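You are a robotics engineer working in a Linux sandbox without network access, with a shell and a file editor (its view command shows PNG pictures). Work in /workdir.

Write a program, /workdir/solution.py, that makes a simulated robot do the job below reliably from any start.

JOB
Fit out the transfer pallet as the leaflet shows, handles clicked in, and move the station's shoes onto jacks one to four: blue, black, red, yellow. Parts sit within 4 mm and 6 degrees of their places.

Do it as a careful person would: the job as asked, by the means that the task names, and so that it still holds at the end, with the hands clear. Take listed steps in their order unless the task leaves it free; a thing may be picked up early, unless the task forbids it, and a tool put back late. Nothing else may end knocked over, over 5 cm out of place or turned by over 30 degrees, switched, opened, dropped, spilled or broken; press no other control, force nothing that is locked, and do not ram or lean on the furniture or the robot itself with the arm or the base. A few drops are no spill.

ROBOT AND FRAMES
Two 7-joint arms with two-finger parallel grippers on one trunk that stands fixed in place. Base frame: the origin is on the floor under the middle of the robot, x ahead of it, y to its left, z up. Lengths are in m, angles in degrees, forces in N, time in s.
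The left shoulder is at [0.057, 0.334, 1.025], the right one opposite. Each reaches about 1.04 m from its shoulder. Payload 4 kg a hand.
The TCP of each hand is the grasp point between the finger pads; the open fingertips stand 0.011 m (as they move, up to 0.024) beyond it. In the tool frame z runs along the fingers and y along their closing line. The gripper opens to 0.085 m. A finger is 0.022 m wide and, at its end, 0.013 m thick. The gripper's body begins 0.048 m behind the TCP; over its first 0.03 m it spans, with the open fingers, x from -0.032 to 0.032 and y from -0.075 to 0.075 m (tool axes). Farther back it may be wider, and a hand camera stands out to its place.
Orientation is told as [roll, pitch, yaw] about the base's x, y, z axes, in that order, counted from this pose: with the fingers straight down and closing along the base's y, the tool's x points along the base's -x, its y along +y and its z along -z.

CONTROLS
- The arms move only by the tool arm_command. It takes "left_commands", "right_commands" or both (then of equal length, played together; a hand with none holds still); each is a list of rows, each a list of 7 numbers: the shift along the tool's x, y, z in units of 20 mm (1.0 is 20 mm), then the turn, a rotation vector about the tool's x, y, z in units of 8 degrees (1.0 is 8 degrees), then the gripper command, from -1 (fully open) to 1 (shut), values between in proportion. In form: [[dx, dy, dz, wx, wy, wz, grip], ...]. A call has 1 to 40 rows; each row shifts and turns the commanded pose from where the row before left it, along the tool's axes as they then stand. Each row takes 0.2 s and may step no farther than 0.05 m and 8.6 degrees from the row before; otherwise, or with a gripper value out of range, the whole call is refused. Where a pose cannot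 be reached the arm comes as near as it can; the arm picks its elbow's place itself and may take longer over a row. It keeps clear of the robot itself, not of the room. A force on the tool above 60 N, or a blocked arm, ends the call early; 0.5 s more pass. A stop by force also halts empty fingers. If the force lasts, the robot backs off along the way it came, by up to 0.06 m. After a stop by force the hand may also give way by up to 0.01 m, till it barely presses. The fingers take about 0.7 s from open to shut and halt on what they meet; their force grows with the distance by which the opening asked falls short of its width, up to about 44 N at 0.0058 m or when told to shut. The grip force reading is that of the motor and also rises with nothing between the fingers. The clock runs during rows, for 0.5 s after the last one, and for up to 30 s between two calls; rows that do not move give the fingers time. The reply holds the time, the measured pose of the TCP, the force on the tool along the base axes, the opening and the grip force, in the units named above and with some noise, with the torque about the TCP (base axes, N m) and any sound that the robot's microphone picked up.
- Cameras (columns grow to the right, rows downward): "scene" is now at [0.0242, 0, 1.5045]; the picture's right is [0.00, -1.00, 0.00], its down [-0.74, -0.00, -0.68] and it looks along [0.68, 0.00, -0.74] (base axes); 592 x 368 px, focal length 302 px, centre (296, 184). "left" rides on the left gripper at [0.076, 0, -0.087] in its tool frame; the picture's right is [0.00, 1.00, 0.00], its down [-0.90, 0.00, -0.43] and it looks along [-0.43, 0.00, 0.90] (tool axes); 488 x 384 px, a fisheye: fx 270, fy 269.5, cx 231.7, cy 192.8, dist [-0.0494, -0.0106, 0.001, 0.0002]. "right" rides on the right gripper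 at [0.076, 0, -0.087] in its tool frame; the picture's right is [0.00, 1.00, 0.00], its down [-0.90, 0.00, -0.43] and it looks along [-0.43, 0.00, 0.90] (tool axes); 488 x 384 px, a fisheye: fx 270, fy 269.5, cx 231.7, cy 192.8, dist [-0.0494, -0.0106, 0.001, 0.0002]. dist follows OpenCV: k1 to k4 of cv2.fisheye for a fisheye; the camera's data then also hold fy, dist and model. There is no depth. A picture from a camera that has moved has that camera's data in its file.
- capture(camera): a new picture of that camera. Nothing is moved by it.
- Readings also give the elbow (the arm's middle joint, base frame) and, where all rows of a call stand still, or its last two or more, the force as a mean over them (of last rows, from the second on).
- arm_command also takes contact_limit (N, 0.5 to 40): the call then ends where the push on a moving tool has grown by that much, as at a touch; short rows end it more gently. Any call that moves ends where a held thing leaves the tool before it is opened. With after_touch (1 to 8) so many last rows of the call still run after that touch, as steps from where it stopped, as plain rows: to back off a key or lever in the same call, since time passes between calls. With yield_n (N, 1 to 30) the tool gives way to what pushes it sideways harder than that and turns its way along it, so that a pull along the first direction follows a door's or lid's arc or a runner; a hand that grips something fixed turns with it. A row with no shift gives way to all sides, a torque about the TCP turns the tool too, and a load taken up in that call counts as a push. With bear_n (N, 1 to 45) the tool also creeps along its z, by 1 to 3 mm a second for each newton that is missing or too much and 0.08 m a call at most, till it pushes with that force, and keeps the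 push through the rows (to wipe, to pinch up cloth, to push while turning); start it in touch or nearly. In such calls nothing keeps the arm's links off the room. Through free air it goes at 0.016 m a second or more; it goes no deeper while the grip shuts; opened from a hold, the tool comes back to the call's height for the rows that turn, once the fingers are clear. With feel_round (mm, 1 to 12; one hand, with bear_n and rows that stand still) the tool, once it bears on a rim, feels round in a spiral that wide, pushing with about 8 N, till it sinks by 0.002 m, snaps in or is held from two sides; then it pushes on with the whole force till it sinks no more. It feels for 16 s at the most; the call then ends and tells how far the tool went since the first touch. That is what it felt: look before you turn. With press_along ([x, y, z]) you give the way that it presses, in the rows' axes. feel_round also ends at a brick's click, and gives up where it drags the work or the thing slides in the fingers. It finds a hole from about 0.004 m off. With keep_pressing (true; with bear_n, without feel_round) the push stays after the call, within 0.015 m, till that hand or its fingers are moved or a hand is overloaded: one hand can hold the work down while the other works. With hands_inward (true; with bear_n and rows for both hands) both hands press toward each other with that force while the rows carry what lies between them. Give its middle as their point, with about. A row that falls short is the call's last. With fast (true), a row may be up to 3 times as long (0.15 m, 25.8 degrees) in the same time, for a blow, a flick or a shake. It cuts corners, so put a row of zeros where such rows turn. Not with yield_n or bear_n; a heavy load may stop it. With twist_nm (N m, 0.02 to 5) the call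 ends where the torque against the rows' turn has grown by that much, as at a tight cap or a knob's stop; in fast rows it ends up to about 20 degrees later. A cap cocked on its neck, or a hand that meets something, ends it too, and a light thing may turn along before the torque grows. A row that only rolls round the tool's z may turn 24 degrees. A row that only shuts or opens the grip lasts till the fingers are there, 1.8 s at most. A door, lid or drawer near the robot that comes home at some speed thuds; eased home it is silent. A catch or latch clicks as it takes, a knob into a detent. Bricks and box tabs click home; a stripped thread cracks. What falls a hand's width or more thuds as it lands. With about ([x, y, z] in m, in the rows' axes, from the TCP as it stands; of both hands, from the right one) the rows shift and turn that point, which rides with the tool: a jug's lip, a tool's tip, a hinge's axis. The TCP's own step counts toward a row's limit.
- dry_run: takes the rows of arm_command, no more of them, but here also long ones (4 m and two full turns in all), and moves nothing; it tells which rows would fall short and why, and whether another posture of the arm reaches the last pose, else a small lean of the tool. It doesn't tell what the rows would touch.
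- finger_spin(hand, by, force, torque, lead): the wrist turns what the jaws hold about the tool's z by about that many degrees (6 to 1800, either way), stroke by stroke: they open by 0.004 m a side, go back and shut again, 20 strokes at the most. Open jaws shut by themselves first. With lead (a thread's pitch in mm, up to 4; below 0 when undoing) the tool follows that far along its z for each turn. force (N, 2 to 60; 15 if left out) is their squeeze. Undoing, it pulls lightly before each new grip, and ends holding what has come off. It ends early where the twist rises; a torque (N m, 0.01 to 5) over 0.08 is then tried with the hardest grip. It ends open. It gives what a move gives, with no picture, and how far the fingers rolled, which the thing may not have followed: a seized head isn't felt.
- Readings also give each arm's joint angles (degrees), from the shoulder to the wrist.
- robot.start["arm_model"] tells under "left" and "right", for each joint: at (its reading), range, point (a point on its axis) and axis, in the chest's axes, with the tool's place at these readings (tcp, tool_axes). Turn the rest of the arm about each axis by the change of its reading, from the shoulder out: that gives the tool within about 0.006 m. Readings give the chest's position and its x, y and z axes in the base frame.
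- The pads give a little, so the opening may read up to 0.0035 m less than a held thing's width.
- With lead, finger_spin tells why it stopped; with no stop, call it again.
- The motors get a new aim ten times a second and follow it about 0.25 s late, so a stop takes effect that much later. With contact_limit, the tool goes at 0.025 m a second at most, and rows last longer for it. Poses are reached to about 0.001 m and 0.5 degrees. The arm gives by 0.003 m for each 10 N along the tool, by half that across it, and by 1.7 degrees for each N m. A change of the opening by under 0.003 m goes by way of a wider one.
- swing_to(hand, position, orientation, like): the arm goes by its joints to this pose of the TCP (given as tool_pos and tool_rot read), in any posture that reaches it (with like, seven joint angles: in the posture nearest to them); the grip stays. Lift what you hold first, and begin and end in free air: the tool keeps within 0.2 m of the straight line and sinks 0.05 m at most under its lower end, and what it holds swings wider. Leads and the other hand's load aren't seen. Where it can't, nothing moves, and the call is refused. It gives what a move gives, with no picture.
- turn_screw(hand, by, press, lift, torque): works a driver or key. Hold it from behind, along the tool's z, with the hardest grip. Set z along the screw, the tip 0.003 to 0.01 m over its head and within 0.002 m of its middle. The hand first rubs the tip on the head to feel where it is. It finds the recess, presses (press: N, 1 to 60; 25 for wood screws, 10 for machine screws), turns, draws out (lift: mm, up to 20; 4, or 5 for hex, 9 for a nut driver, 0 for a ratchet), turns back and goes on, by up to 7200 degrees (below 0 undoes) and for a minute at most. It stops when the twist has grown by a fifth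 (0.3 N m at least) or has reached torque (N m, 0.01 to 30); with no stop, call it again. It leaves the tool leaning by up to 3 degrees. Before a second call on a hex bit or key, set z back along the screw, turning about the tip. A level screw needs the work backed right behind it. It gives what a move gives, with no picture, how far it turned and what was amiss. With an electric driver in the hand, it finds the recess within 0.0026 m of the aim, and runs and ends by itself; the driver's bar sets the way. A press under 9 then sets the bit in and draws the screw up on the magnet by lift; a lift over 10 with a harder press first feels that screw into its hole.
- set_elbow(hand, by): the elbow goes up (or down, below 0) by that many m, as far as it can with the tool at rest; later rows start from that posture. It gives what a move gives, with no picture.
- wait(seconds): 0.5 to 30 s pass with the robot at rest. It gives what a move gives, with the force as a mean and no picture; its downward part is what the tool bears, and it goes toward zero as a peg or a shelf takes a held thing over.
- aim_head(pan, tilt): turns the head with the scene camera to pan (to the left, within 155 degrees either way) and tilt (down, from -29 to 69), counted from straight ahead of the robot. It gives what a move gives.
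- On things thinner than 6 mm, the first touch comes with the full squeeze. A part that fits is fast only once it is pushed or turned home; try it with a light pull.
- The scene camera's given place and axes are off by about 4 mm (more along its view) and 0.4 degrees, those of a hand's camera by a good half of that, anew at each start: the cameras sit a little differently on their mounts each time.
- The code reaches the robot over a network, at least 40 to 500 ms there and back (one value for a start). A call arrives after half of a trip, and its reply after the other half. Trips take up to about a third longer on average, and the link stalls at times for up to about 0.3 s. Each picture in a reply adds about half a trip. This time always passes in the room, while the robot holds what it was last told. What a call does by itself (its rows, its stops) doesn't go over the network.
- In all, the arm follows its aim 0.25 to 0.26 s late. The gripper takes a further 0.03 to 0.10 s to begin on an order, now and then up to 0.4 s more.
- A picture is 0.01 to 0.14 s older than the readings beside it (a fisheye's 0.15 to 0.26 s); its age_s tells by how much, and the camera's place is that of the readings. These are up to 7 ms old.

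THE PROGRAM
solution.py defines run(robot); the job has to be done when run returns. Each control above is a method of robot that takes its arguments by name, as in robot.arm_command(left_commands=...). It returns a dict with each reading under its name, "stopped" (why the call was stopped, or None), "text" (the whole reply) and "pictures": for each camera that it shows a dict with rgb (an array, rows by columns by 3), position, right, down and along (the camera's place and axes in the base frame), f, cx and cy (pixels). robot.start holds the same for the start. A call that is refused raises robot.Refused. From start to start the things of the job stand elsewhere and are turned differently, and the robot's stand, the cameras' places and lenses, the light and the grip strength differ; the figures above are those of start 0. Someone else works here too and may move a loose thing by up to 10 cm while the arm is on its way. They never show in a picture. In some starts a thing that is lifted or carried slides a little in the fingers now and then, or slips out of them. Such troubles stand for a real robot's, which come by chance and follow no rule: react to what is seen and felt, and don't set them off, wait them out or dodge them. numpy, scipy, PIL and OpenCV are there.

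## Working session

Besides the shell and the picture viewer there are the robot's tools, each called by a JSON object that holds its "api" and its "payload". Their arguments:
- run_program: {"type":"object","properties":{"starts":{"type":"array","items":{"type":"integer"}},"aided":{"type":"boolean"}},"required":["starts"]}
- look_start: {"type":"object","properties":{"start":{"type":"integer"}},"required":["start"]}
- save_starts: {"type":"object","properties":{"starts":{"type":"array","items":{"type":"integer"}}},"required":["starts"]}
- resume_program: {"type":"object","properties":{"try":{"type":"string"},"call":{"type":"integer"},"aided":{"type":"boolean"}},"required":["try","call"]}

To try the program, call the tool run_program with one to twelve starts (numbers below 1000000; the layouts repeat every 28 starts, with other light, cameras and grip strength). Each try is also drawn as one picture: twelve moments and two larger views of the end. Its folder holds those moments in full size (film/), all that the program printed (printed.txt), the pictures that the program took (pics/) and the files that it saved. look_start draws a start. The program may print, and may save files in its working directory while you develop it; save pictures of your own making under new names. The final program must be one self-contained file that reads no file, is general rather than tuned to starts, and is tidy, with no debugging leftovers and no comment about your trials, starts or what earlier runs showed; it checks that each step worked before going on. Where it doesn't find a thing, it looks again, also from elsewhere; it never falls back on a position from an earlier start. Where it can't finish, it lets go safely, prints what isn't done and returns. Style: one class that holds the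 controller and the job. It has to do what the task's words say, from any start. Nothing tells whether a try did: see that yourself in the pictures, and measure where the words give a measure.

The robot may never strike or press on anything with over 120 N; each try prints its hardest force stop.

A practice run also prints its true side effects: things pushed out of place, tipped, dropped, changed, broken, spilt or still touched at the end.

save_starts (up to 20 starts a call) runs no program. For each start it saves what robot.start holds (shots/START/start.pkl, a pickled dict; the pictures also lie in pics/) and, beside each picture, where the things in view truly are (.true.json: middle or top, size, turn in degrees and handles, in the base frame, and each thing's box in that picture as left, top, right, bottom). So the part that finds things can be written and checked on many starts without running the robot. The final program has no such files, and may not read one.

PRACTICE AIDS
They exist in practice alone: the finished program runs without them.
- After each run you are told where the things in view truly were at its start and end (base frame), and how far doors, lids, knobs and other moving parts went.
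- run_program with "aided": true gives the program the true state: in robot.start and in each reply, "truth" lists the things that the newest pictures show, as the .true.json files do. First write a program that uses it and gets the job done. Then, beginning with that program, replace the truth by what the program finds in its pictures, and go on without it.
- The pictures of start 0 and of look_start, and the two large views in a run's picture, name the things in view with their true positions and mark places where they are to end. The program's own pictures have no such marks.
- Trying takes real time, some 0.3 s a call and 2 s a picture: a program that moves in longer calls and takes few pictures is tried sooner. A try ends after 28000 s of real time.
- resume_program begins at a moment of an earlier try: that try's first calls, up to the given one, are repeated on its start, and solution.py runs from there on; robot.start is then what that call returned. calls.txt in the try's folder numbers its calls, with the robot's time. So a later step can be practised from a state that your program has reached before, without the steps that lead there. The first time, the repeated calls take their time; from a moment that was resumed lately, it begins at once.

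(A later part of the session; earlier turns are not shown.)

```bash
cd /workdir; cat src/50_job.py
```

```text
# ---------------------------------------------------------------- the job

PLACES = [(name, pose(np.multiply(point, MM))) for name, point in (
    *(('handle', (0, y, -SOCKET_DEPTH)) for y in (HANDLE_Y, -HANDLE_Y)),
    *(('post', (POST_X, y, -SOCKET_DEPTH)) for y in BAYS),
    *(('rest', (REST_X, y, -SOCKET_DEPTH)) for y in BAYS),
    *((colour, (POST_X, y, PLATE_TOP - SOCKET_DEPTH)) for colour, y in zip(SHOE_ORDER, BAYS)))]
JACKS = [pose(np.multiply((POST_X, y, PLATE_TOP - STATION_SINK), MM)) for y in BAYS]
FIXTURES = {'station': (STATION_HEIGHT, -0.1, 0.1), 'rack': (RACK_HEIGHT, -0.26, -0.1),
            'leaflet': (0, 0.1, 0.34)}      # height of the origin (mm), range of x from the pallet's (m)
STANCES = {'post': [np.eye(3)], 'rest': [np.eye(3)], 'handle': [turn('x', 88), turn('x', -88)],
           'shoe': [turn('YX', 5, 78), turn('YX', 5, -78), turn('x', 180)]}     # how parts can be left on the bench
HALF_TURN = pose(rotation=turn('z', 180))
DETOUR, HAND_OVER, LAST_RESORT = 3.0, 3.5, 40.0
MOST_MOVES, MOST_SEARCHES, MOST_SETBACKS = 14, 4, 30


def kind_of(name):
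    return 'shoe' if name in SHOE_ORDER else name


def seats(name, frame):
    """The poses in which a part fills a place."""
    return [frame] if name in SHOE_ORDER else [frame, frame @ HALF_TURN]


def sits(part, frame, distance=0.004, degrees=6):
    """Whether a part's middle and axes are those of a place."""
    middle = pose(part.shape.middle)
    return part.frame is not None and alike(np.array(seats(part.name, frame)) @ middle, part.frame @ middle, distance, degrees).any()


def missing(part, seen, bar=STILL):
    """Whether a part matches too poorly to be there; each false alarm about it lowers the bar."""
    return seen.match < bar - 0.1 * part.alarms


def cheapest(plans):
    return min(plans, key=lambda plan: plan.cost, default=SimpleNamespace(cost=np.inf))


class Job:
    """The controller and the job. A step that goes wrong raises RuntimeError; the next step starts from what is then known."""

    def __init__(self, robot):
        self.robot, self.reply = robot, robot.start
        self.aim = {hand: self.measured(hand) for hand in HANDS}
        self.opening = dict.fromkeys(HANDS, WIDEST)
        self.gains = {camera: np.ones(3, np.float32) for camera in (*HANDS, 'scene')}
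        self.mounts = {camera: pose() for camera in self.gains}
        self.fixtures, self.bench, self.inland = {}, BENCH_HEIGHT, None
        self.parts = [SimpleNamespace(name=name, kind=kind_of(name), shape=shape_of(name), frame=None, last=None, hunch=None, hand=None,
                                      grip=None, hold=None, seeming=None, bar=0.0, unsure=False, width=0.0, clicked=False, errand=None,
                                      moves=0, misses=0, presses=0, drags=0, searches=0, alarms=0, shunned=[]) for name, _ in PLACES]
        self.phantoms = []
        self.pictures, self.setbacks, self.chance = 0, 0, np.random.default_rng(0)

    def run(self):
        checked = False
        for _ in range(200):
            try:
                if self.inland is None:
                    self.survey()
                elif self.step():
                    checked = False
                elif checked:
                    break
                else:
                    self.check()
                    checked = True
            except (RuntimeError, self.robot.Refused) as setback:
                print('Setback:', setback)
                self.setbacks += 1
                if self.setbacks > (3 if self.inland is None else MOST_SETBACKS):
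                    break
        self.finish()

    def step(self):
        """Does the next thing that there is to do; False if there is none."""
        held = [part for part in self.parts if part.hand]
        lost = [part for part in self.parts if part.frame is None and part.searches < MOST_SEARCHES]
        unclicked = [part for part, (name, place) in product(self.parts, PLACES) if part.name == name == 'handle' and not part.clicked
                     and part.presses < 2 and sits(part, self.on_pallet(place), 0.009, 8)]
        if held:
            self.deliver(held[0])
        elif lost:
            self.search(lost[0])
        elif unclicked:
            self.press(unclicked[0])
        elif pairs := self.next_pairs():
            self.fetch(*self.choose(pairs))
        else:
            return False
        return True

    def finish(self):
        for hand in HANDS:
            try:
                if part := self.load(hand):
                    self.abandon(part)
                self.travel(hand, home(hand))
            except (RuntimeError, self.robot.Refused) as setback:
                print('Setback:', setback)
        undone = [f'{name} at {frame[1, 3] / MM:.0f} mm from the middle' for name, frame in PLACES
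                  if self.inland is None or not self.filler(name, frame)]
        print('Not done: ' + '; '.join(undone) if undone else 'The pallet is fitted out.')

    # ------------------------------------------------------------ what goes where

    def on_pallet(self, frame):
        return self.fixtures['pallet'].frame @ frame

    def filler(self, name, place):
        """The part that fills a place on the pallet."""
        return next((part for part in self.parts if part.name == name and not part.hand and sits(part, self.on_pallet(place))
                     and (part.clicked or name != 'handle')), None)

    def is_placed(self, part):
        return any(self.filler(name, place) is part for name, place in PLACES if name == part.name)

    def loose_parts(self):
        return [part for part in self.parts if part.frame is not None and not self.is_placed(part)]

    def strayed(self, part):
        """Whether a part lies or stands on the pallet."""
        return (np.abs(carry(inverse(self.on_pallet(pose())) @ part.frame, part.shape.middle)[:2]) < (0.1, 0.22)).all()

    def next_pairs(self):
        """Parts and places of the leaflet's first step that is not done, paired from left to right."""
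        for name in dict.fromkeys(name for name, _ in PLACES):
            places = [place for own, place in PLACES if own == name and not self.filler(own, place)]
            parts = [part for part in self.loose_parts() if part.name == name and (part.moves < MOST_MOVES or part.hand)]
            if name in SHOE_ORDER:
                places = [place for place in places if all(self.filler(own, under) for own, under in PLACES
                                                           if own in ('post', 'rest') and under[1, 3] == place[1, 3])]
            if parts and places:
                return list(zip(sorted(parts, key=lambda part: -(part.last if part.hand else part.frame)[1, 3]), places))
        return []

    def goals(self, part, place):
        depth = (18 if part.kind == 'shoe' else SOCKET_DEPTH) * MM
        return [SimpleNamespace(frame=self.on_pallet(seat), local=seat, base='pallet', depth=depth) for seat in seats(part.name, place)]

    def in_the_way(self, part, place):
        """Loose parts that lie where this one is to go."""
        column = cKDTree(np.concatenate([carry(shifted(self.on_pallet(place), UP * up), part.shape.skin) for up in (0, 0.02, 0.04)]))
        return [other for other in self.loose_parts() if other is not part and column.query(carry(other.frame, other.shape.skin))[0].min() < 0.004]

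    def choose(self, pairs):
        """The part to fetch next and its plan: one of this step or, if none can go, one that keeps them from going."""
        plans = []
        for part, place in [pair for pair in pairs if self.strayed(pair[0])] or pairs:
            part = next((other for other in self.in_the_way(part, place) if other.name == part.name and other.moves < MOST_MOVES), part)
            plans.append(cheapest([] if self.in_the_way(part, place) else [self.plan(part, self.goals(part, place))]))
            plans[-1].part, plans[-1].place = part, place
            if plans[-1].cost < DETOUR:
                break
        best = cheapest(plans)
        part, place = best.part, best.place
        if best.cost > 3 * DETOUR:
            spots = np.array([part.frame[:3, 3], self.on_pallet(place)[:3, 3]])
            blocking = self.in_the_way(part, place)
            near = [other for other in self.loose_parts() if other is not part and np.linalg.norm(other.frame[:3, 3] - spots, axis=1).min() < 0.16]
            for other in blocking or sorted(near, key=lambda other: other.frame[2, 2]):
                worth = DETOUR * (3 if other.frame[2, 2] > 0.9999 else 1.5)
                if other.moves < MOST_MOVES and (blocking or self.plan(part, self.goals(part, place), other).cost < best.cost - worth):
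                    aside = self.plan(other, [], clear_of=spots)
                    if blocking or aside.cost < max(best.cost, LAST_RESORT):
                        other.errand = ([], spots)
                        return other, aside
        part.errand = (self.goals(part, place), None)
        return part, best

    # ------------------------------------------------------------ planning

    def things(self, *without):
        return [thing for thing in (*self.fixtures.values(), *self.parts)
                if thing.frame is not None and not any(thing is other for other in without)]

    def obstacles(self, *without):
        points = np.concatenate([carry(thing.frame, thing.shape.skin) for thing in self.things(*without)])
        return points[points[:, 2] > self.bench + MM].astype(np.float32)

    def whim(self, size=None):
        """Random costs that grow with the setbacks since the last success, so that what fails is not simply repeated."""
        return self.chance.uniform(0, np.clip(1.5 * (self.setbacks - 1), 0, 6), size)

    def prices(self, part, catalog):
        """What each grip costs in each hand; those that have failed cost more."""
        prices = catalog.costs + self.whim((2, len(catalog.costs)))
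        for hand, frame, price in part.shunned:
            prices[HANDS.index(hand)] += price * alike(catalog.frames, frame)
        return prices

    def meeting_point(self):
        return np.r_[self.fixtures['pallet'].frame[0, 3] - 0.11, 0, self.bench + 0.16]

    def plan(self, part, goals, ignored=None, clear_of=None):
        """The cheapest first leg of a part's way to a goal: there at once, to a place to take it up anew, or to the other hand.
        Failing all that, any grip that lifts it."""
        obstacles, catalog = self.obstacles(part, ignored), grips_of(part.kind)
        prices = self.prices(part, catalog)
        if part.hand:
            actual = inverse(part.hold)
            grips = SimpleNamespace(frames=(part.grip if alike(actual, part.grip, 0.004, 4) else actual)[None], widths=np.array([part.width]), margin=0.001)
            costs, openings = np.where(np.array(HANDS) == part.hand, 0, np.inf)[:, None], [0.0]
        else:
            grips = catalog
            costs, openings = rate(catalog, part.frame, obstacles, self.bench)
            costs += prices

        def grip(chosen, k, opening):
            return SimpleNamespace(frame=chosen.frames[k], width=chosen.widths[k], opening=opening)

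        def carried(target, afterwards):
            there, releases = rate(grips, target.frame, obstacles, self.bench, np.isfinite(costs), True)
            side, k = np.unravel_index((costs + there).argmin(), costs.shape)
            return SimpleNamespace(cost=(costs + there)[side, k] + afterwards + self.whim(), hand=HANDS[side], grip=grip(grips, k, openings[k]),
                                   target=target, release=releases[k], taking=None)

        best = cheapest([carried(goal, 0) for goal in goals])
        if best.cost > DETOUR + 1 and np.isfinite(costs).any():
            finishing = prices + np.min([rate(catalog, goal.frame, obstacles, self.bench, release=True)[0] for goal in goals], axis=0) if goals else 0 * prices
            onward = finishing if goals else finishing + np.inf
            for park in self.parks(part, obstacles, clear_of):
                there = rate(catalog, park.frame, obstacles, self.bench)[0]
                passing = (there + prices).min() + 2 * HAND_OVER + 2 * part.moves
                afterwards = DETOUR + park.price + min((there + finishing).min(), passing, LAST_RESORT)
                best, onward = cheapest([best, carried(park, afterwards)]), np.minimum(onward, prices + there + afterwards)
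            for side, hand in enumerate(HANDS):
                if costs[side].min() + HAND_OVER + onward[1 - side].min() < best.cost:
                    cost, k, taken, spot = meeting(hand, part.shape, self.meeting_point(), grips, costs[side], catalog, onward[1 - side])
                    taking = grip(catalog, taken, min(catalog.widths[taken] + SLACKS[0][0], WIDEST))
                    best = cheapest([best, SimpleNamespace(cost=cost + HAND_OVER + self.whim(), hand=hand, grip=grip(grips, k, openings[k]),
                                                           target=spot, taking=taking)])
        if best.cost > LAST_RESORT and not part.hand:
            rough = grips_of(part.kind, True)
            costs, openings = rate(rough, part.frame, obstacles, self.bench)
            costs += self.prices(part, rough)
            side, k = np.unravel_index(costs.argmin(), costs.shape)
            best = cheapest([best, SimpleNamespace(cost=costs[side, k] + 2 * LAST_RESORT, hand=HANDS[side], grip=grip(rough, k, openings[k]))])
        return best

    def parks(self, part, obstacles, clear_of):
        """Where a part can wait: a shoe on a free jack of the station, any part on a free spot of the bench, or where it was."""
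        def nuisance(points):
            return 0 if clear_of is None else 20 * ramp(np.linalg.norm((points[..., None, :] - clear_of)[..., :2], axis=-1).min(axis=-1), 0.2, 0.08)

        tree = cKDTree(obstacles)
        resting = part.last if part.hand else part.frame
        returning = part.hand and resting[2, 2] > 0.9999 and clear_of is None
        parks = [SimpleNamespace(frame=resting, base=None, depth=0.018, price=LAST_RESORT)] if returning else []
        for jack in JACKS if part.kind == 'shoe' else ():
            frame = self.fixtures['station'].frame @ jack
            if not any(sits(other, frame, 0.05, 180) for other in self.parts if not other.hand) and (clear_of is None or apart(frame, resting)[0] > 0.02):
                parks.append(SimpleNamespace(frame=frame, local=jack, base='station', depth=0.018, price=0.4 * nuisance(carry(frame, part.shape.middle))))
        if part.kind in ('shoe', 'handle') and resting[2, 2] > 0.9 and (clear_of is None or parks):
            return parks
        stance = max(STANCES[part.kind], key=lambda rotation: rotation[2] @ resting[2, :3])
        spots = PLAN[::2, ::4][self.inland[::2, ::4] > 0.04] + UP * self.bench
        prices = 2 * ramp(self.inland[plan_cells(spots)], 0.13, 0.04) + 2 * ramp(tree.query(spots + UP * 0.09, distance_upper_bound=0.1)[0], 0.1, 0.03)
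        prices += nuisance(spots)
        ranks = prices + 4 * np.abs(spots[:, 1]) + 8 * ramp(spots[:, 0], 0.65, 1.0)
        outline, chosen = part.shape.probes - part.shape.middle, []
        for k in np.argsort(ranks)[:1500]:
            if len(chosen) < 4 and all(np.linalg.norm(spots[k] - spot) > 0.06 for spot in chosen):
                turns = turn('z', np.arange(0, 180, 45) * (2 if part.kind == 'shoe' else 1)) @ stance
                frames = pose(spots[k] - UP * ((part.shape.vertices - part.shape.middle) @ stance[2]).min(), turns)
                free = tree.query(carry(frames, outline), distance_upper_bound=0.02)[0].min(axis=1) > 0.012
                price = prices[k] + (0 if part.kind in ('post', 'rest') else DETOUR)
                parks += [SimpleNamespace(frame=frame @ pose(-part.shape.middle), base=None, depth=0.0, price=price) for frame in frames[free]]
                chosen += [spots[k]] * bool(free.any())
        return parks

    def way_out(self, part):
        """The first stretch of the best free slide that takes a part to where it can be gripped, or at least has more room."""
        points, obstacles = carry(part.frame, part.shape.probes), self.obstacles(part)
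        ways = turn('z', range(0, 360, 15))[:, None, :, 0] * np.arange(0, 0.305, 0.01)[:, None]
        walls = cKDTree(obstacles[obstacles[:, 2] > points[:, 2].min() + 0.004])
        gaps = walls.query(points + ways[:, :, None], distance_upper_bound=0.03)[0].clip(0, 0.03)
        rubbing, inland = (gaps < 0.004).sum(axis=2), self.inland[plan_cells(points.mean(axis=0) + ways)]
        free = np.minimum.accumulate((rubbing < rubbing[0, 0] + 8) & (inland >= min(inland[0, 0], 0.05)), axis=1)
        ways, gaps = (values[:, 3::3][free[:, 3::3]] for values in (ways, gaps.mean(axis=2)))
        catalog, lengths = grips_of(part.kind), np.linalg.norm(ways, axis=1)
        costs, best = 25 * lengths - 200 * gaps + self.whim(len(ways)), cheapest([])
        for k in np.argsort(costs)[:60]:
            if costs[k] < best.cost:
                gripping = (rate(catalog, shifted(part.frame, ways[k]), obstacles, self.bench)[0] + catalog.costs).min()
                best = cheapest([best, SimpleNamespace(cost=costs[k] + min(gripping, 15), frees=gripping < 15, way=ways[k] * min(1, 0.12 / lengths[k]))])
        return best
```

```bash
cd /workdir; sed -n 1,330p src/55_job.py
```

```text
    # ------------------------------------------------------------ moving

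    def measured(self, hand):
        return pose(self.reply[hand + '_tool_pos'], turn('xyz', *self.reply[hand + '_tool_rot']) @ FINGERS_DOWN)

    def width(self, hand):
        return self.reply[hand + '_gripper_width']

    def force(self, hand):
        return np.array(self.reply[hand + '_wrist_force'])

    def load(self, hand):
        return next((part for part in self.parts if part.hand == hand), None)

    def set_aim(self, hand, tool):
        self.aim[hand] = tool
        if part := self.load(hand):
            part.frame = tool @ part.hold

    def take(self, reply):
        self.reply = reply
        self.listen(reply)

    def listen(self, reply):
        """A snap or a pop comes from the handle that is nearest to a hand."""
        snap, pop = reply['text'].rfind('snap'), reply['text'].rfind('pop')
        handles = [part for part in self.parts if part.kind == 'handle' and part.frame is not None]
        if snap != pop and handles:
            min(handles, key=lambda part: min(apart(part.frame, tool)[0] for tool in self.aim.values())).clicked = snap > pop

    def pause(self):
        self.take(self.robot.wait(seconds=0.5))

    def send(self, hand, poses, **limits):
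        """Takes a hand through poses that lie a row apart; False if it was stopped on the way."""
        for first in range(0, len(poses), 40):
            chunk = poses[first:first + 40]
            steps = inverse(np.r_[self.aim[hand][None], chunk[:-1]]) @ chunk
            rows = np.c_[steps[:, :3, 3] / 0.02, np.degrees(spin_of(steps[:, :3, :3])) / 8,
                         np.full(len(chunk), 1 - 2 * self.opening[hand] / WIDEST)]
            self.take(self.robot.arm_command(**{hand + '_commands': rows.tolist()}, **limits))
            astray = self.reply['stopped'] or 'out of reach' in self.reply['text']
            self.set_aim(hand, self.measured(hand) if astray else chunk[-1])
            self.feel_load(hand)
            if astray:
                return False
        return True

    def feel_load(self, hand):
        part = self.load(hand)
        if part and self.width(hand) < 0.35 * part.width:
            self.lose(part)
            raise RuntimeError(f'the {part.name} has left the {hand} hand')

    def glide(self, hand, goal, stride=0.02, **limits):
        return self.send(hand, sweep(self.aim[hand], goal, stride=stride), **limits)

    def set_opening(self, hand, opening):
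        if opening != self.opening[hand]:
            self.opening[hand] = opening
            self.send(hand, np.array([self.aim[hand]] * 2))

    def relief(self, hand):
        """How high a hand and its load have to pass over each cell of the plan."""
        heights = np.zeros(PLAN.shape[:2], np.float32)
        if self.inland is not None:
            other = OTHER[hand]
            points = np.r_[self.obstacles(self.load(hand)), carry(self.aim[other], hand_shape(85).skin)]
            blind = not self.load(hand) or any(part.frame is None for part in self.parts)
            heights[self.inland > -0.03] = self.bench + (0.11 if blind else 0.005)
            np.maximum.at(heights, plan_cells(points), points[:, 2])
        return cv2.dilate(heights, cv2.getStructuringElement(cv2.MORPH_ELLIPSE, (9, 9))) + 0.022

    def body(self, hand):
        """Points on a hand and on what it holds, in the tool frame."""
        part, skin = self.load(hand), hand_shape(round(self.width(hand) / MM)).skin
        return np.r_[skin, carry(part.hold, part.shape.probes)] if part else skin

    def headroom(self, hand, tools):
        """By how much each tool pose has to be raised to pass over all that is under the hand and its load."""
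        points = carry(tools, self.body(hand))
        return (self.relief(hand)[plan_cells(points)] - points[..., 2]).max(axis=-1).clip(0)

    def travel(self, hand, goal):
        """Up, over all that stands between, and down to a pose."""
        for attempt in range(3):
            if alike(self.aim[hand], goal, 0.004, 2):
                return
            joints = self.reply[hand + '_joint angles']
            if attempt or joints[1] < 0 or abs(joints[2]) > 75 and not self.load(hand):
                self.unwind(hand)
            twist, stride = SIDE[hand] * self.reply[hand + '_joint angles'][6], 0.025 if self.load(hand) else 0.035
            path = np.r_[self.aim[hand][None], course(hand, self.aim[hand], goal, twist, stride)]
            needed = maximum_filter(path[:, 2, 3] + self.headroom(hand, path), 3, mode='nearest')
            path[:, 2, 3] = np.minimum(np.maximum.accumulate(needed), np.maximum.accumulate(needed[::-1])[::-1])
            self.send(hand, through(self.aim[hand], *(within_reach(hand, tool) for tool in path), goal, stride=stride))
        if not alike(self.aim[hand], goal, 0.008, 4):
            raise RuntimeError(f'the {hand} hand did not get where it was sent')

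    def unwind(self, hand):
        """Lifts a hand clear and brings its arm back to the posture with the elbow up."""
        self.glide(hand, within_reach(hand, shifted(self.aim[hand], UP * self.headroom(hand, shifted(self.aim[hand], -UP * 0.06)))))
        tool = self.aim[hand]
        _, roll, bend, twist = posture(hand, tool)
        like = [-SIDE[hand] * bearing(hand, backed(tool, WRIST)[:3, 3]), 35, 0, 80, SIDE[hand] * roll, bend, SIDE[hand] * twist]
        try:
            self.take(self.robot.swing_to(hand=hand, position=tool[:3, 3].tolist(), like=np.array(like).tolist(),
                                          orientation=Rotation.from_matrix(tool[:3, :3] @ FINGERS_DOWN).as_euler('xyz', degrees=True).tolist()))
        except self.robot.Refused:
            self.take(self.robot.set_elbow(hand=hand, by=0.3))
        self.set_aim(hand, self.measured(hand))
        self.feel_load(hand)

    def call_on(self, hand):
        """Gets the other arm out of this one's way."""
        self.travel(OTHER[hand], home(OTHER[hand]))

    def back_off(self, hand, distance=APPROACH):
        self.glide(hand, backed(self.aim[hand], distance), stride=0.01)

    def relax(self, hand, idle):
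        """Gives way to what pushes a hand sideways."""
        for _ in range(2):
            self.pause()
            push = (self.force(hand) - idle) * (1, 1, 0)
            if np.linalg.norm(push) < 2.5:
                break
            self.glide(hand, shifted(self.aim[hand], np.clip(0.25 * MM * push, -0.003, 0.003)))

    # ------------------------------------------------------------ seeing

    def look(self, camera):
        self.pause()
        reply = self.robot.capture(camera=camera)
        self.listen(reply)
        picture = reply['pictures'][camera]
        self.pictures += 1
        view = develop(picture, self.gains[camera])
        self.gains[camera], view.camera = view.gain, camera
        frame = pose(picture['position'], Rotation.from_matrix(np.c_[picture['right'], picture['down'], picture['along']]).as_matrix())
        if camera in HANDS:
            tool = frame @ inverse(CAMERA)
            self.set_aim(camera, pose((tool + self.measured(camera))[:3, 3] / 2, tool[:3, :3]))
            self.feel_load(camera)
            frame = self.aim[camera] @ CAMERA
        view.frame, view.hands = frame @ self.mounts[camera], []
        for hand, tool in self.aim.items():
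            elbow = np.array(self.reply[hand + '_elbow'])
            view.hands += [(hand_shape(round(self.width(hand) / MM)), tool), limb(shoulder(hand), elbow), limb(elbow, backed(tool, WRIST)[:3, 3])]
        return expect(view, self.things())

    def render(self, views, *without):
        return [expect(view, self.things(*without)) for view in views]

    def look_from(self, hand, tools):
        views = []
        for tool in tools:
            self.travel(hand, tool)
            self.set_opening(hand, WIDEST)
            views.append(self.look(hand))
        return views

    def look_round(self, hand, point, count=3):
        self.call_on(hand)
        return self.look_from(hand, unlike(hand, vantages(hand, point, 0.24, self.bench + 0.15, self.pictures)[:130], count))

    def tour(self):
        """Pictures of all that the arms can reach, from the head and from both hands; each tour takes them a little differently."""
        for hand in HANDS:
            self.travel(hand, home(hand))
        views = [self.look('scene')]
        for hand, sideways in (('left', (0.47, 0.15)), ('right', (-0.5, -0.15))):
            points = [(0.59, sideways[0], 0), (0.78, 0.85 * sideways[0], 0), (0.78, 0.7 * sideways[1], 0), (0.59, sideways[1], 0)]
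            points = points + UP * (self.bench + 0.02) + np.random.default_rng(self.pictures).uniform(-0.03, 0.03, (4, 3)) * (0.5, 1, 0)
            self.call_on(hand)
            views += self.look_from(hand, [looking_at(point, pointing(tilt), 0.33) for point, tilt in zip(points, (20, 32, 32, 20))])
        return views

    def survey(self):
        """Finds the pallet, calibrates the cameras on it, then finds all else."""
        views = self.tour()
        pallet = find_fixture(views, 'pallet', self.bench + PALLET_HEIGHT * MM, 0.55, 0.95)
        if pallet.quality < 0.35:
            raise RuntimeError('the pallet is not in the pictures')
        for hand in HANDS[::-1]:
            views += self.look_round(hand, carry(pallet.frame, (0, 0.07 * SIDE[hand] + 0.07, 0)), 4)
        frame, errors = calibrate(views, shape_of('pallet'), pallet.frame)
        for camera, error in errors.items():
            self.mounts[camera] = self.mounts[camera] @ error
        for view in views:
            view.frame = view.frame @ errors[view.camera]
        self.settle_in(views, frame)

    def settle_in(self, views, frame):
        self.fixtures = {'pallet': SimpleNamespace(shape=shape_of('pallet'), frame=frame)}
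        x, self.bench = frame[0, 3], frame[2, 3] - PALLET_HEIGHT * MM
        self.inland = bench_map(views, self.bench)
        for kinds in (['shoe'], TELLTALES):
            for name, (height, nearest, farthest) in FIXTURES.items():
                wide = self.render(views[:9], self.fixtures.get(name))
                found = find_fixture(wide, name, self.bench + height * MM, x + nearest, x + farthest)
                self.fixtures[name] = SimpleNamespace(shape=shape_of(name), frame=found.frame)
            self.locate(views, kinds)
        self.refit(views, 'station', leeway(5, 5, 1, 0.01, 0.01, 2))

    def refit(self, views, name, errors):
        """Fits a fixture anew, and looks for it if it does not show where it was; what stands in the pallet goes with it."""
        fixture = self.fixtures[name]
        seen = judged(views, fixture.shape, *fit(self.render(views, fixture), fixture.shape, fixture.frame, errors, reaches=(6, 4, 3, 2, 2)))
        if seen.agreeing < 0.3 and seen.covered > 0.1:
            x, _, height = fixture.frame[:3, 3]
            seen = find_fixture(self.render([*views, self.look('scene')], fixture), name, height, x - 0.12, x + 0.12)
        if seen.agreeing > 0.35:
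            before = fixture.frame
            for part in [self.filler(*place) for place in PLACES if name == 'pallet']:
                if part:
                    part.frame = seen.frame @ inverse(before) @ part.frame
            fixture.frame = seen.frame
            if not alike(before, seen.frame, 0.015, 5):
                raise RuntimeError(f'the {name} has moved')

    def lose(self, part):
        if part.hand:
            part.last = shifted(part.frame, UP * (self.bench - part.frame[2, 3]))
        elif part.frame is not None:
            part.last = part.frame
        part.frame, part.hand, part.hunch = None, None, part.last

    def review(self, views, *without):
        """Checks the resting parts that show well, shoes first. One that has moved a little is placed anew; one that is gone
        counts as lost, unless a lost shoe may be hiding it."""
        self.render(views)
        for part in self.things(*self.fixtures.values(), *without)[::-1]:
            close = [view for view in views if np.linalg.norm(view.frame[:3, 3] - part.frame[:3, 3]) < 0.42]
            shoes = self.shoes_over(part)
            if not close or part.hand or resemblance(close, part.shape, part.frame)[1] < 0.4 or any(map(self.is_placed, shoes)):
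                continue
            stays = judged(close, part.shape, *fit(self.render(close, part), part.shape, part.frame, leeway(*[0.15] * 6), reaches=(3, 2)))
            if stays.match < PLAIN:
                seen = polish(close, part.shape, part.frame) if len(close) > 2 else judged(
                    close, part.shape, *fit(close, part.shape, part.frame, leeway(2, 2, 2, 1.5, 1.5, 2), reaches=(5, 3, 2)))
                bar = STILL - 0.15 * bool(shoes)
                if len(close) > 2 and seen.match > max(stays.match + 0.1, 0.55) and not sits(part, seen.frame, 0.003, 4):
                    part.frame = self.grounded(seen.frame)
                elif missing(part, stays, bar) and (len(close) > 2 or missing(part, seen, bar)):
                    if part.kind == 'shoe' or not any(shoe.searches < 2 for shoe in self.lost('shoe')):
                        self.lose(part)
            self.render(close)

    def shoes_over(self, part):
        point = carry(part.frame, part.shape.middle)
        shoes = [other for other in self.parts if other.kind == 'shoe' != part.kind and other.frame is not None and not other.hand]
        return [shoe for shoe in shoes if np.linalg.norm((carry(shoe.frame, shoe.shape.probes) - point)[:, :2], axis=1).min() < 0.015]

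    def locate(self, views, kinds=TELLTALES):
        """Finds lost parts in the views: first where they would be expected, then wherever their colours show."""
        inside = self.inland[::2, ::2] > -0.01
        spots = PLAN[::2, ::2][inside.any(axis=1)][:, inside.any(axis=0)]
        grid = (spots[:, :, None] + UP * (self.bench + np.arange(0.006, 0.15, 0.012))[:, None]).astype(np.float32)
        for kind in kinds:
            shape, tried = shape_of('leather' if kind == 'shoe' else kind), []
            hints = [part.last for part in self.lost(kind) if part.last is not None]
            hints += [self.fixtures['station'].frame @ jack for jack in JACKS if kind == 'shoe']
            for number in range(5):
                names = [part.name for part in self.lost(kind)]
                if not names:
                    break
                self.render(views)
                paints = [paint for paint in TELLTALES[kind] if number and (paint not in SHOE_ORDER or paint in names)]
                seeds = [(paint, seed) for paint in paints for seed in clusters(views, [paint], grid, shape.radius / 0.06, len(names) + 2 * number - 2)]
                for paint, seed in seeds:
                    if all(paint != old or np.linalg.norm(seed - spot) > 0.02 for old, spot in tried) and (close := nearest_views(views, seed)):
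                        tried.append((paint, seed))
                        hints.append(find_near(close, shape, seed, paint, self.bench))
                finds = [polish(close, shape, frame) for frame in hints if (close := nearest_views(views, carry(frame, shape.middle)))]
                hints = [found.frame for found in sorted(finds, key=merit_of, reverse=True) if found.quality > 0.6 * SURE]
                hints = [frame for frame in hints if self.plausible(shape, frame) and not self.adopt(views, kind, shape, frame, SURE + 0.1 * (number < 2))]
            for part, frame in zip(self.lost(kind), hints):
                part.hunch = frame

    def lost(self, kind):
        return [part for part in self.parts if part.kind == kind and part.frame is None]

    def plausible(self, shape, frame):
        """Whether a thing could rest at a pose: on the bench or on something else, and not inside it."""
        points = carry(frame, shape.skin)
        gaps = cKDTree(self.obstacles()).query(points, distance_upper_bound=0.01)[0]
        lowest = points[:, 2].min() - self.bench
        return (self.inland[plan_cells(carry(frame, shape.middle))] > -0.015 and lowest > -0.006
                and min(lowest, gaps.min()) < 0.006 and (gaps < 0.004).mean() < 0.4)

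    def adopt(self, views, kind, shape, frame, bar):
        """Gives a find of some quality to the lost part that it looks like; on the leaflet, or where the fingers have shut on
        nothing, it has to be better."""
        lost = self.lost(kind)
        close = self.render(nearest_views(views, carry(frame, shape.middle))) if lost else []
        if not close:
            return False
        found = refine(close, shape, frame, reaches=(3, 2))
        if kind == 'shoe':
            colour = max(SHOE_ORDER, key=lambda name: resemblance(close, shape_of(name), frame, [name])[0] - 0.15 * (name == 'black'))
            lost = [part for part in lost if part.name == colour]
        on_leaflet = cKDTree(carry(self.fixtures['leaflet'].frame, shape_of('leaflet').skin)).query(carry(frame, shape.probes))[0] < 0.015
        bar += 0.15 * (on_leaflet.mean() > 0.25 or any(kind == own != 'shoe' and apart(frame, old)[0] < 0.03 for own, old in self.phantoms))
        if not lost or found.quality < bar or found.covered < 0.9:
            return False
        part = min(lost, key=lambda part: np.inf if part.last is None else apart(part.last, frame)[0])
        unmoved = part.last is not None and apart(part.last, frame)[0] < 0.004
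        part.clicked, part.alarms = part.clicked and unmoved, (part.alarms + 1) * unmoved
        part.frame, part.searches = self.grounded(found.frame), 0
        return True

    def grounded(self, frame):
        """The pose, at the exact height of the bench, a socket or a jack if it stands upright about that high."""
        floors = np.array([0, RACK_HEIGHT - SOCKET_DEPTH, PALLET_HEIGHT - SOCKET_DEPTH, STATION_HEIGHT + PLATE_TOP - STATION_SINK,
                           PALLET_HEIGHT + PLATE_TOP - SOCKET_DEPTH]) * MM
        on_rack = (np.abs(carry(inverse(self.fixtures['rack'].frame), frame[:3, 3])[:2]) < (0.025, 0.39)).all()
        drops = frame[2, 3] - self.bench - (floors[1:2] if on_rack else np.delete(floors, 1))
        drop = drops[np.abs(drops).argmin()]
        return shifted(frame, -UP * drop) if frame[2, 2] > 0.9999 and abs(drop) < 0.004 else frame

    def search(self, part):
        """Looks for a part where it was last or where something like it has shown and, if that has failed, everywhere."""
        part.searches += 1
        if part.hunch is None or part.searches % 2 == 0:
            views = self.tour()
        else:
            point = carry(part.hunch, part.shape.middle)
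            views = self.look_round('left' if point[1] > 0.03 else 'right', point, 4) + [self.look('scene')]
        self.refit(views, 'pallet', leeway(2, 2, 1, 0.01, 0.01, 0.5))
```

```bash
cd /workdir; sed -n 330,649p src/55_job.py
```

```text
        self.refit(views, 'pallet', leeway(2, 2, 1, 0.01, 0.01, 0.5))
        for _ in range(2):
            self.review(views)
            if any(other.frame is None for other in self.parts):
                self.locate(views)

    def check(self):
        """A last look at the pallet from several sides."""
        views = self.look_round('right', self.on_pallet(pose((0, 0, 0.04)))[:3, 3], 4)
        self.refit(views, 'pallet', leeway(2, 2, 1, 0.01, 0.01, 0.5))
        self.review(views)

    # ------------------------------------------------------------ handling

    def fetch(self, part, plan):
        part.moves += 1
        if plan.cost > 2 * LAST_RESORT:
            slide = self.way_out(part)
            if np.isfinite(slide.cost) and (not np.isfinite(plan.cost) or slide.frees and part.drags < 2 + part.moves / 3):
                return self.drag(part, slide.way)
        if not np.isfinite(plan.cost):
            self.lose(part)
            raise RuntimeError(f'no grip gets the {part.name} on its way')
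        hand = plan.hand
        self.call_on(hand)
        self.travel(hand, backed(part.frame @ plan.grip.frame, APPROACH))
        self.close_on(hand, part, plan.grip)
        part.last = part.frame
        self.attach(hand, part, plan.grip)
        out = part.frame[:3, 2] if part.frame[2, 2] > 0.93 else UP
        self.glide(hand, within_reach(hand, shifted(self.aim[hand], out * 0.03)), stride=0.005)
        part.clicked, part.presses = False, 0
        self.sight_load(part)

    def close_on(self, hand, part, grip):
        """From the start of the way in: looks, goes in, looks again and shuts the fingers on a part."""
        try:
            self.set_opening(hand, grip.opening)
            for arrived in (False, True):
                self.sight_part(hand, part, arrived)
                tool = part.frame @ grip.frame
                if not arrived:
                    self.glide(hand, backed(tool, APPROACH))
                if not self.glide(hand, tool, stride=0.005, contact_limit=6) and not alike(self.aim[hand], tool, 0.004, 4):
                    part.shunned.append((hand, grip.frame, 4))
                    raise RuntimeError(f'the {hand} hand met something on its way to the {part.name}')
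            self.set_opening(hand, 0.0)
            width = self.width(hand)
            if not max(0.004, grip.width - 0.010) < width < grip.width + 0.007:
                part.shunned.append((hand, grip.frame, 4))
                self.set_opening(hand, grip.opening)
                if not part.hand:
                    self.phantoms += [(part.kind, part.frame)] * (width < 0.004)
                    self.lose(part)
                raise RuntimeError(f'the {hand} hand did not shut on the {part.name}')
        except RuntimeError:
            self.back_off(hand)
            raise

    def sight_part(self, hand, part, arrived):
        """Measures a part in a picture from the hand that is to take it, and checks on what stands around it."""
        view = self.look(hand)
        fresh = not arrived and not part.hand
        if fresh:
            known = len(self.things())
            self.review([view], part)
            if len(self.things()) < known:
                raise RuntimeError(f'something near the {part.name} has moved')
        seen = (track if fresh else follow)(self.render([view], part), part.shape, part.frame, *self.doubt(part, fresh))
        if seen.covered > 0.1 and missing(part, seen, STILL if fresh else STILL - 0.17):
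            if not part.hand:
                self.lose(part)
            raise RuntimeError(f'the {part.name} is not where it was')
        middle, before, part.frame = pose(part.shape.middle), part.frame, seen.frame
        if not alike(before @ middle, part.frame @ middle, 0.008, 10):
            raise RuntimeError(f'the {part.name} has shifted')

    def doubt(self, part, fresh):
        """How far a part may be from where it is thought to be: neither higher nor tilted if it stands upright, and a shoe
        that has just been seen on a pin can only turn about that. Returns errors and their axes."""
        sideways, upright = 7 if fresh else 2.5, part.frame[2, 2] > 0.9999 and not part.hand
        if upright and part.kind == 'shoe' and not fresh:
            return leeway(0.1, 0.1, 0.01, 0.01, 0.01, sideways), part.frame
        return leeway(sideways, sideways, *[0.01 if upright else 2] * 3, sideways), None

    def attach(self, hand, part, grip):
        """Measures a part in the shut fingers before it is moved."""
        view, = self.render([self.look(hand)], part)
        seen = follow([view], part.shape, part.frame, *self.doubt(part, False))
        part.hand, part.grip, part.width, part.misses = hand, grip.frame, self.width(hand) + 0.001, 0
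        self.note_hold(part, seen.frame if seen.match > STILL - 0.1 else part.frame, view)

    def note_hold(self, part, frame, view):
        """Keeps how a part lies in the hand, and how it looks from there so that a slide will show."""
        part.frame, part.hold, part.unsure = frame, inverse(self.aim[part.hand]) @ frame, False
        part.seeming = as_seen(view, part.shape, frame)
        part.bar = min(judged([view], part.seeming, *fit([view], part.seeming, frame, leeway(*[0.1] * 6), reaches=(2,))).match - 0.15, 0.55)

    def play(self, part):
        """How a held part may have moved between the pads: mostly down, or about their closing line. Returns errors and their axes."""
        pads = backed(self.aim[part.hand], 0.01 - fingertip(part.width))
        down = np.degrees(np.arctan2(-pads[2, 0], -pads[2, 2]))
        return (leeway(2.5, 1.5, 4, 2, 9, 2) if part.kind == 'shoe' else leeway(2.5, 0.5, 4, 0.5, 5, 0.7)), pads @ pose(rotation=turn('y', down))

    def sight_load(self, part):
        """Follows a small slide of a held part in that hand's picture; after a large one its pose is unsure."""
        view, = self.render([self.look(part.hand)], part)
        seen = follow([view], part.seeming, part.frame, *self.play(part))
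        part.unsure |= seen.match < part.bar or not alike(seen.frame, part.frame, 0.012, 9)
        if seen.match > part.bar and edge_shift(view, part.seeming, part.frame, seen.frame) > 2.5:
            part.frame, part.hold = seen.frame, inverse(self.aim[part.hand]) @ seen.frame
        return view

    def measure_load(self, part):
        """Measures a part that is held between the arms in pictures from both hands; False if it does not show there."""
        other = OTHER[part.hand]
        tools = vantages(other, carry(part.frame, part.shape.middle), 0.17 + 1.2 * part.shape.radius, self.bench + 0.13, self.pictures)
        clear = self.headroom(other, tools) == 0
        views = self.look_from(other, unlike(other, tools[clear & np.isfinite(reaching_over(other, tools))][:80], 2 + part.unsure))
        views = self.render(views + [self.look(part.hand)], part)
        errors, axes = self.play(part)
        errors = np.hypot(errors, leeway(1, 1, 1, 1, 1, 1))
        seen = track(views, part.shape, part.frame, errors, axes)
        if seen.match < PLAIN:
            seen = max(seen, track(views, part.shape, part.frame, errors * (3, 1.5, 2, 3, 5, 3), axes), key=merit_of)
        self.note_hold(part, seen.frame, views[-1])
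        return seen.match > STILL - 0.05

    def inspect(self, part):
        """Shows a held part to the other hand, tipping it as little as may be."""
        hand = part.hand
        tools = pose(self.meeting_point(), ATTITUDES) @ pose(-part.shape.middle) @ inverse(part.hold)
        tool = tools[(reaching_over(hand, tools) - 10 * ATTITUDES[:, 2] @ part.frame[2, :3]).argmin()]
        self.call_on(hand)
        self.travel(hand, within_reach(hand, shifted(tool, UP * self.headroom(hand, tool))))
        return self.measure_load(part)

    def deliver(self, part):
        part.moves += 0.5
        part.shunned += [(part.hand, part.grip, 1.5)] * bool(part.unsure)
        if part.moves > MOST_MOVES + 1 or part.unsure and not self.inspect(part):
            return self.abandon(part)
        goals, clear_of = part.errand
        plan = self.plan(part, goals if part.moves < MOST_MOVES and part.misses < 2 else [], clear_of=clear_of)
        if not np.isfinite(plan.cost):
            self.abandon(part)
        elif plan.taking:
            self.hand_over(part, plan)
        else:
            self.set_down(part, plan)

    def hand_over(self, part, plan):
        giver, taker = part.hand, OTHER[part.hand]
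        self.call_on(giver)
        given, taken = plan.target @ inverse(part.hold), plan.target @ plan.taking.frame
        points = np.r_[carry(given, self.body(giver)), carry(taken, self.body(taker))]
        shifts = np.array(list(product((-0.06, -0.03, 0, 0.03), (-0.06, -0.03, 0, 0.03, 0.06), [0.0])))
        shifts[:, 2] = (self.relief(giver)[plan_cells(points + shifts[:, None])] - points[:, 2]).max(axis=1).clip(0)
        effort = sum(strain(hand, shifted(tool, shifts)).clip(0, 20) for hand, tool in ((giver, given), (taker, taken), (taker, backed(taken, APPROACH))))
        self.travel(giver, within_reach(giver, shifted(given, shifts[(effort + 15 * np.linalg.norm(shifts, axis=1)).argmin()])))
        before = part.hold
        if not self.measure_load(part):
            return self.abandon(part)
        if not alike(before @ plan.taking.frame, part.hold @ plan.taking.frame, 0.008, 8):
            return
        try:
            self.travel(taker, within_reach(taker, backed(part.frame @ plan.taking.frame, 2 * APPROACH)))
            self.glide(taker, backed(part.frame @ plan.taking.frame, APPROACH), contact_limit=8)
            self.close_on(taker, part, plan.taking)
        except RuntimeError:
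            part.shunned.append((taker, plan.taking.frame, 4))
            raise
        release = part.width + SLACKS[0][0]
        self.attach(taker, part, plan.taking)
        self.set_opening(giver, min(release, WIDEST))
        self.back_off(giver, 2 * APPROACH)
        self.call_on(taker)
        self.sight_load(part)

    def set_down(self, part, plan):
        """Brings a part over its place, lowers it till it sits, and lets go."""
        hand, target = part.hand, plan.target
        hover = UP * (target.depth + 0.015)
        self.call_on(hand)
        self.travel(hand, shifted(target.frame, hover) @ inverse(part.hold))
        for spiral in (5, 8):
            seat = self.line_up(part, target, hover)
            if self.insert(part, seat, target, spiral):
                break
            self.glide(hand, shifted(self.aim[hand], UP * (hover[2] - self.height_over(part, seat))), stride=0.005)
        else:
            part.misses, part.unsure = part.misses + 1, True
            part.shunned += [(hand, inverse(part.hold), 4)] * (part.misses > 1)
            part.moves += 2 * (part.misses > 2)
            raise RuntimeError(f'the {part.name} does not go into its place')
        part.hand, part.frame, part.alarms = None, seat, 0
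        if target.base == 'pallet':
            self.setbacks = 0
            for other in self.parts:
                other.moves = min(other.moves, MOST_MOVES - 4)
        self.set_opening(hand, plan.release)
        self.back_off(hand)
        self.review([self.look(hand)])

    def line_up(self, part, target, hover):
        """Measures part and place in one picture taken from over the place; returns the part's pose when it sits."""
        hand, seat = part.hand, target.frame
        for _ in range(3):
            view = self.sight_load(part)
            if part.unsure:
                raise RuntimeError(f'the {part.name} has slid in the fingers')
            if target.base:
                self.refit([view], target.base, leeway(1.5, 1.5, 0.5, 0.01, 0.01, 0.2))
                seat = self.fixtures[target.base].frame @ target.local
            goal = shifted(seat, hover) @ inverse(part.hold)
            if alike(self.aim[hand], goal, 0.008, 3):
                break
            self.glide(hand, goal, stride=0.006)
        return seat

    def height_over(self, part, seat):
        return (self.measured(part.hand) @ part.hold)[2, 3] - seat[2, 3]

    def bear_down(self, hand, poses, force, **how):
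        """Takes a hand through poses while it pushes straight down."""
        self.send(hand, poses, bear_n=force, press_along=(-UP @ self.aim[hand][:3, :3]).tolist(), **how)
        self.set_aim(hand, self.measured(hand))

    def insert(self, part, seat, target, spiral):
        """Lowers a part till it touches, feels for the hole if that is the rim, and presses it home; True if it is in."""
        hand, tool = part.hand, seat @ inverse(part.hold)
        snapping = part.kind == 'handle' and target.base

        def on_rim():
            return self.height_over(part, seat) > max(target.depth - 0.006, 0.005)

        def home():
            return part.clicked if snapping else self.height_over(part, seat) < 0.0025

        self.glide(hand, shifted(tool, UP * (target.depth + 0.006)), stride=0.004)
        self.set_aim(hand, self.measured(hand))
        idle = self.force(hand)
        self.send(hand, through(self.aim[hand], shifted(tool, UP * (target.depth + 0.003)), shifted(tool, -UP * 0.008), stride=0.0015), contact_limit=3)
        if target.depth and on_rim():
            self.bear_down(hand, self.aim[hand][None], 3, feel_round=spiral)
        for force in (6, 10) if target.depth else ():
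            if not home() and not on_rim():
                self.relax(hand, idle)
                self.glide(hand, shifted(self.aim[hand], -UP * (self.height_over(part, seat) + (force + 4) * MM)), stride=0.0015, contact_limit=force)
        if part.clicked:
            return True
        if abs(self.height_over(part, seat)) > 0.004:
            self.sight_load(part)
        if part.kind == 'shoe' and target.depth and not on_rim():
            self.relax(hand, idle)
            frame = self.measured(hand) @ part.hold
            self.glide(hand, pose(frame[:3, 3], turn('z', heading(seat) - heading(frame))) @ pose(-frame[:3, 3]) @ self.aim[hand])
        return not target.depth or not part.unsure and self.height_over(part, seat) < (0.005 if part.kind in ('post', 'rest') else 0.008)

    def abandon(self, part):
        """Lowers a part that has nowhere to go, as it is held, onto a free spot of the bench and lets go."""
        hand, middle = part.hand, carry(part.frame, part.shape.middle)
        spots = PLAN[::5, ::5][self.inland[::5, ::5] > 0.05] + UP * self.bench
        gaps = cKDTree(self.obstacles(part)).query(spots, distance_upper_bound=0.1)[0]
        prices = 4 * ramp(gaps, 0.1, 0.02) + 8 * ramp(self.inland[plan_cells(spots)], 0.16, 0.05) + np.linalg.norm(spots - middle, axis=1)
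        height = middle[2] - carry(self.aim[hand], self.body(hand))[:, 2].min()
        tools = pose(spots[:, None] + UP * (height + 0.03), turn('z', range(-90, 91, 30))) @ pose(-middle) @ self.aim[hand]
        prices = (prices[:, None] + strain(hand, tools).clip(0, 20) + strain(hand, shifted(tools, UP * 0.1)).clip(0, 20)).ravel()
        best = np.argsort(prices)[:500]
        tools = tools.reshape(-1, 4, 4)[best]
        tool = tools[(prices[best] + 60 * self.headroom(hand, tools)).argmin()]
        with suppress(RuntimeError):
            self.call_on(hand)
            self.travel(hand, shifted(tool, UP * self.headroom(hand, tool)))
        lowest = carry(self.aim[hand], self.body(hand))[:, 2].min()
        self.glide(hand, shifted(self.aim[hand], UP * (self.bench - 0.01 - lowest)), stride=0.004, contact_limit=3)
        part.last, part.hand = part.frame, None
        self.lose(part)
        self.set_opening(hand, min(part.width + SLACKS[0][0], WIDEST))
        self.back_off(hand)

    def touch(self, part, point, force, way=(0, 0, 0)):
        """Comes down on a point of a part with the shut fingertips, set so that they can go on along a way, till they push
        with a force; returns the hand."""
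        rotations = pointing(*np.meshgrid((5, 15, 25, 35, 45), range(-90, 91, 30), range(-150, 151, 30))).reshape(-1, 3, 3)
        tools = backed(pose(point, rotations), fingertip(0))
        obstacles = self.obstacles(part)
        obstacles = obstacles[np.linalg.norm(obstacles - point, axis=1) < 0.4]
        costs = 5 * tools[:, 2, 2] + self.whim(len(tools))
        for along in (shifted(tools, np.multiply(way, share)) for share in np.linspace(0, 1, 1 + int(np.linalg.norm(way) / 0.025))):
            costs = costs + [strain(hand, along) for hand in HANDS] + 10 * ramp(room(along, np.zeros(len(tools)), obstacles), 0.015, 0) ** 2
        side, k = np.unravel_index(costs.argmin(), costs.shape)
        hand = HANDS[side]
        self.call_on(hand)
        self.travel(hand, shifted(tools[k], UP * 0.04))
        self.set_opening(hand, 0.0)
        self.glide(hand, shifted(tools[k], UP * 0.012), stride=0.005, contact_limit=force)
        self.glide(hand, shifted(tools[k], -UP * (0.008 + 0.0005 * force)), stride=0.002, contact_limit=force)
        return hand

    def press(self, part):
        """Presses a handle that stands in its holes till it clicks."""
        part.presses += 1
        self.back_off(self.touch(part, carry(part.frame, (0, 0, part.shape.vertices[:, 2].max())), 10 + 10 * part.presses))

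    def drag(self, part, way):
        """Draws a part along a level way with the fingertips on its top, then looks where it has got to."""
        part.drags += 1
        points = carry(part.frame, part.shape.skin)
        top = points[(points[:, 2] - 0.5 * np.linalg.norm(points - points.mean(axis=0), axis=1)).argmax()]
        around = points[(np.linalg.norm(points - top, axis=1) < 0.015) & (points[:, 2] > top[2] - 0.003)]
        hand = self.touch(part, around.mean(axis=0), 3, way)
        self.bear_down(hand, sweep(self.aim[hand], shifted(self.aim[hand], way), stride=0.005), 8, contact_limit=15)
        self.back_off(hand)
        part.frame = shifted(part.frame, way)
        self.lose(part)


def run(robot):
    Job(robot).run()
```

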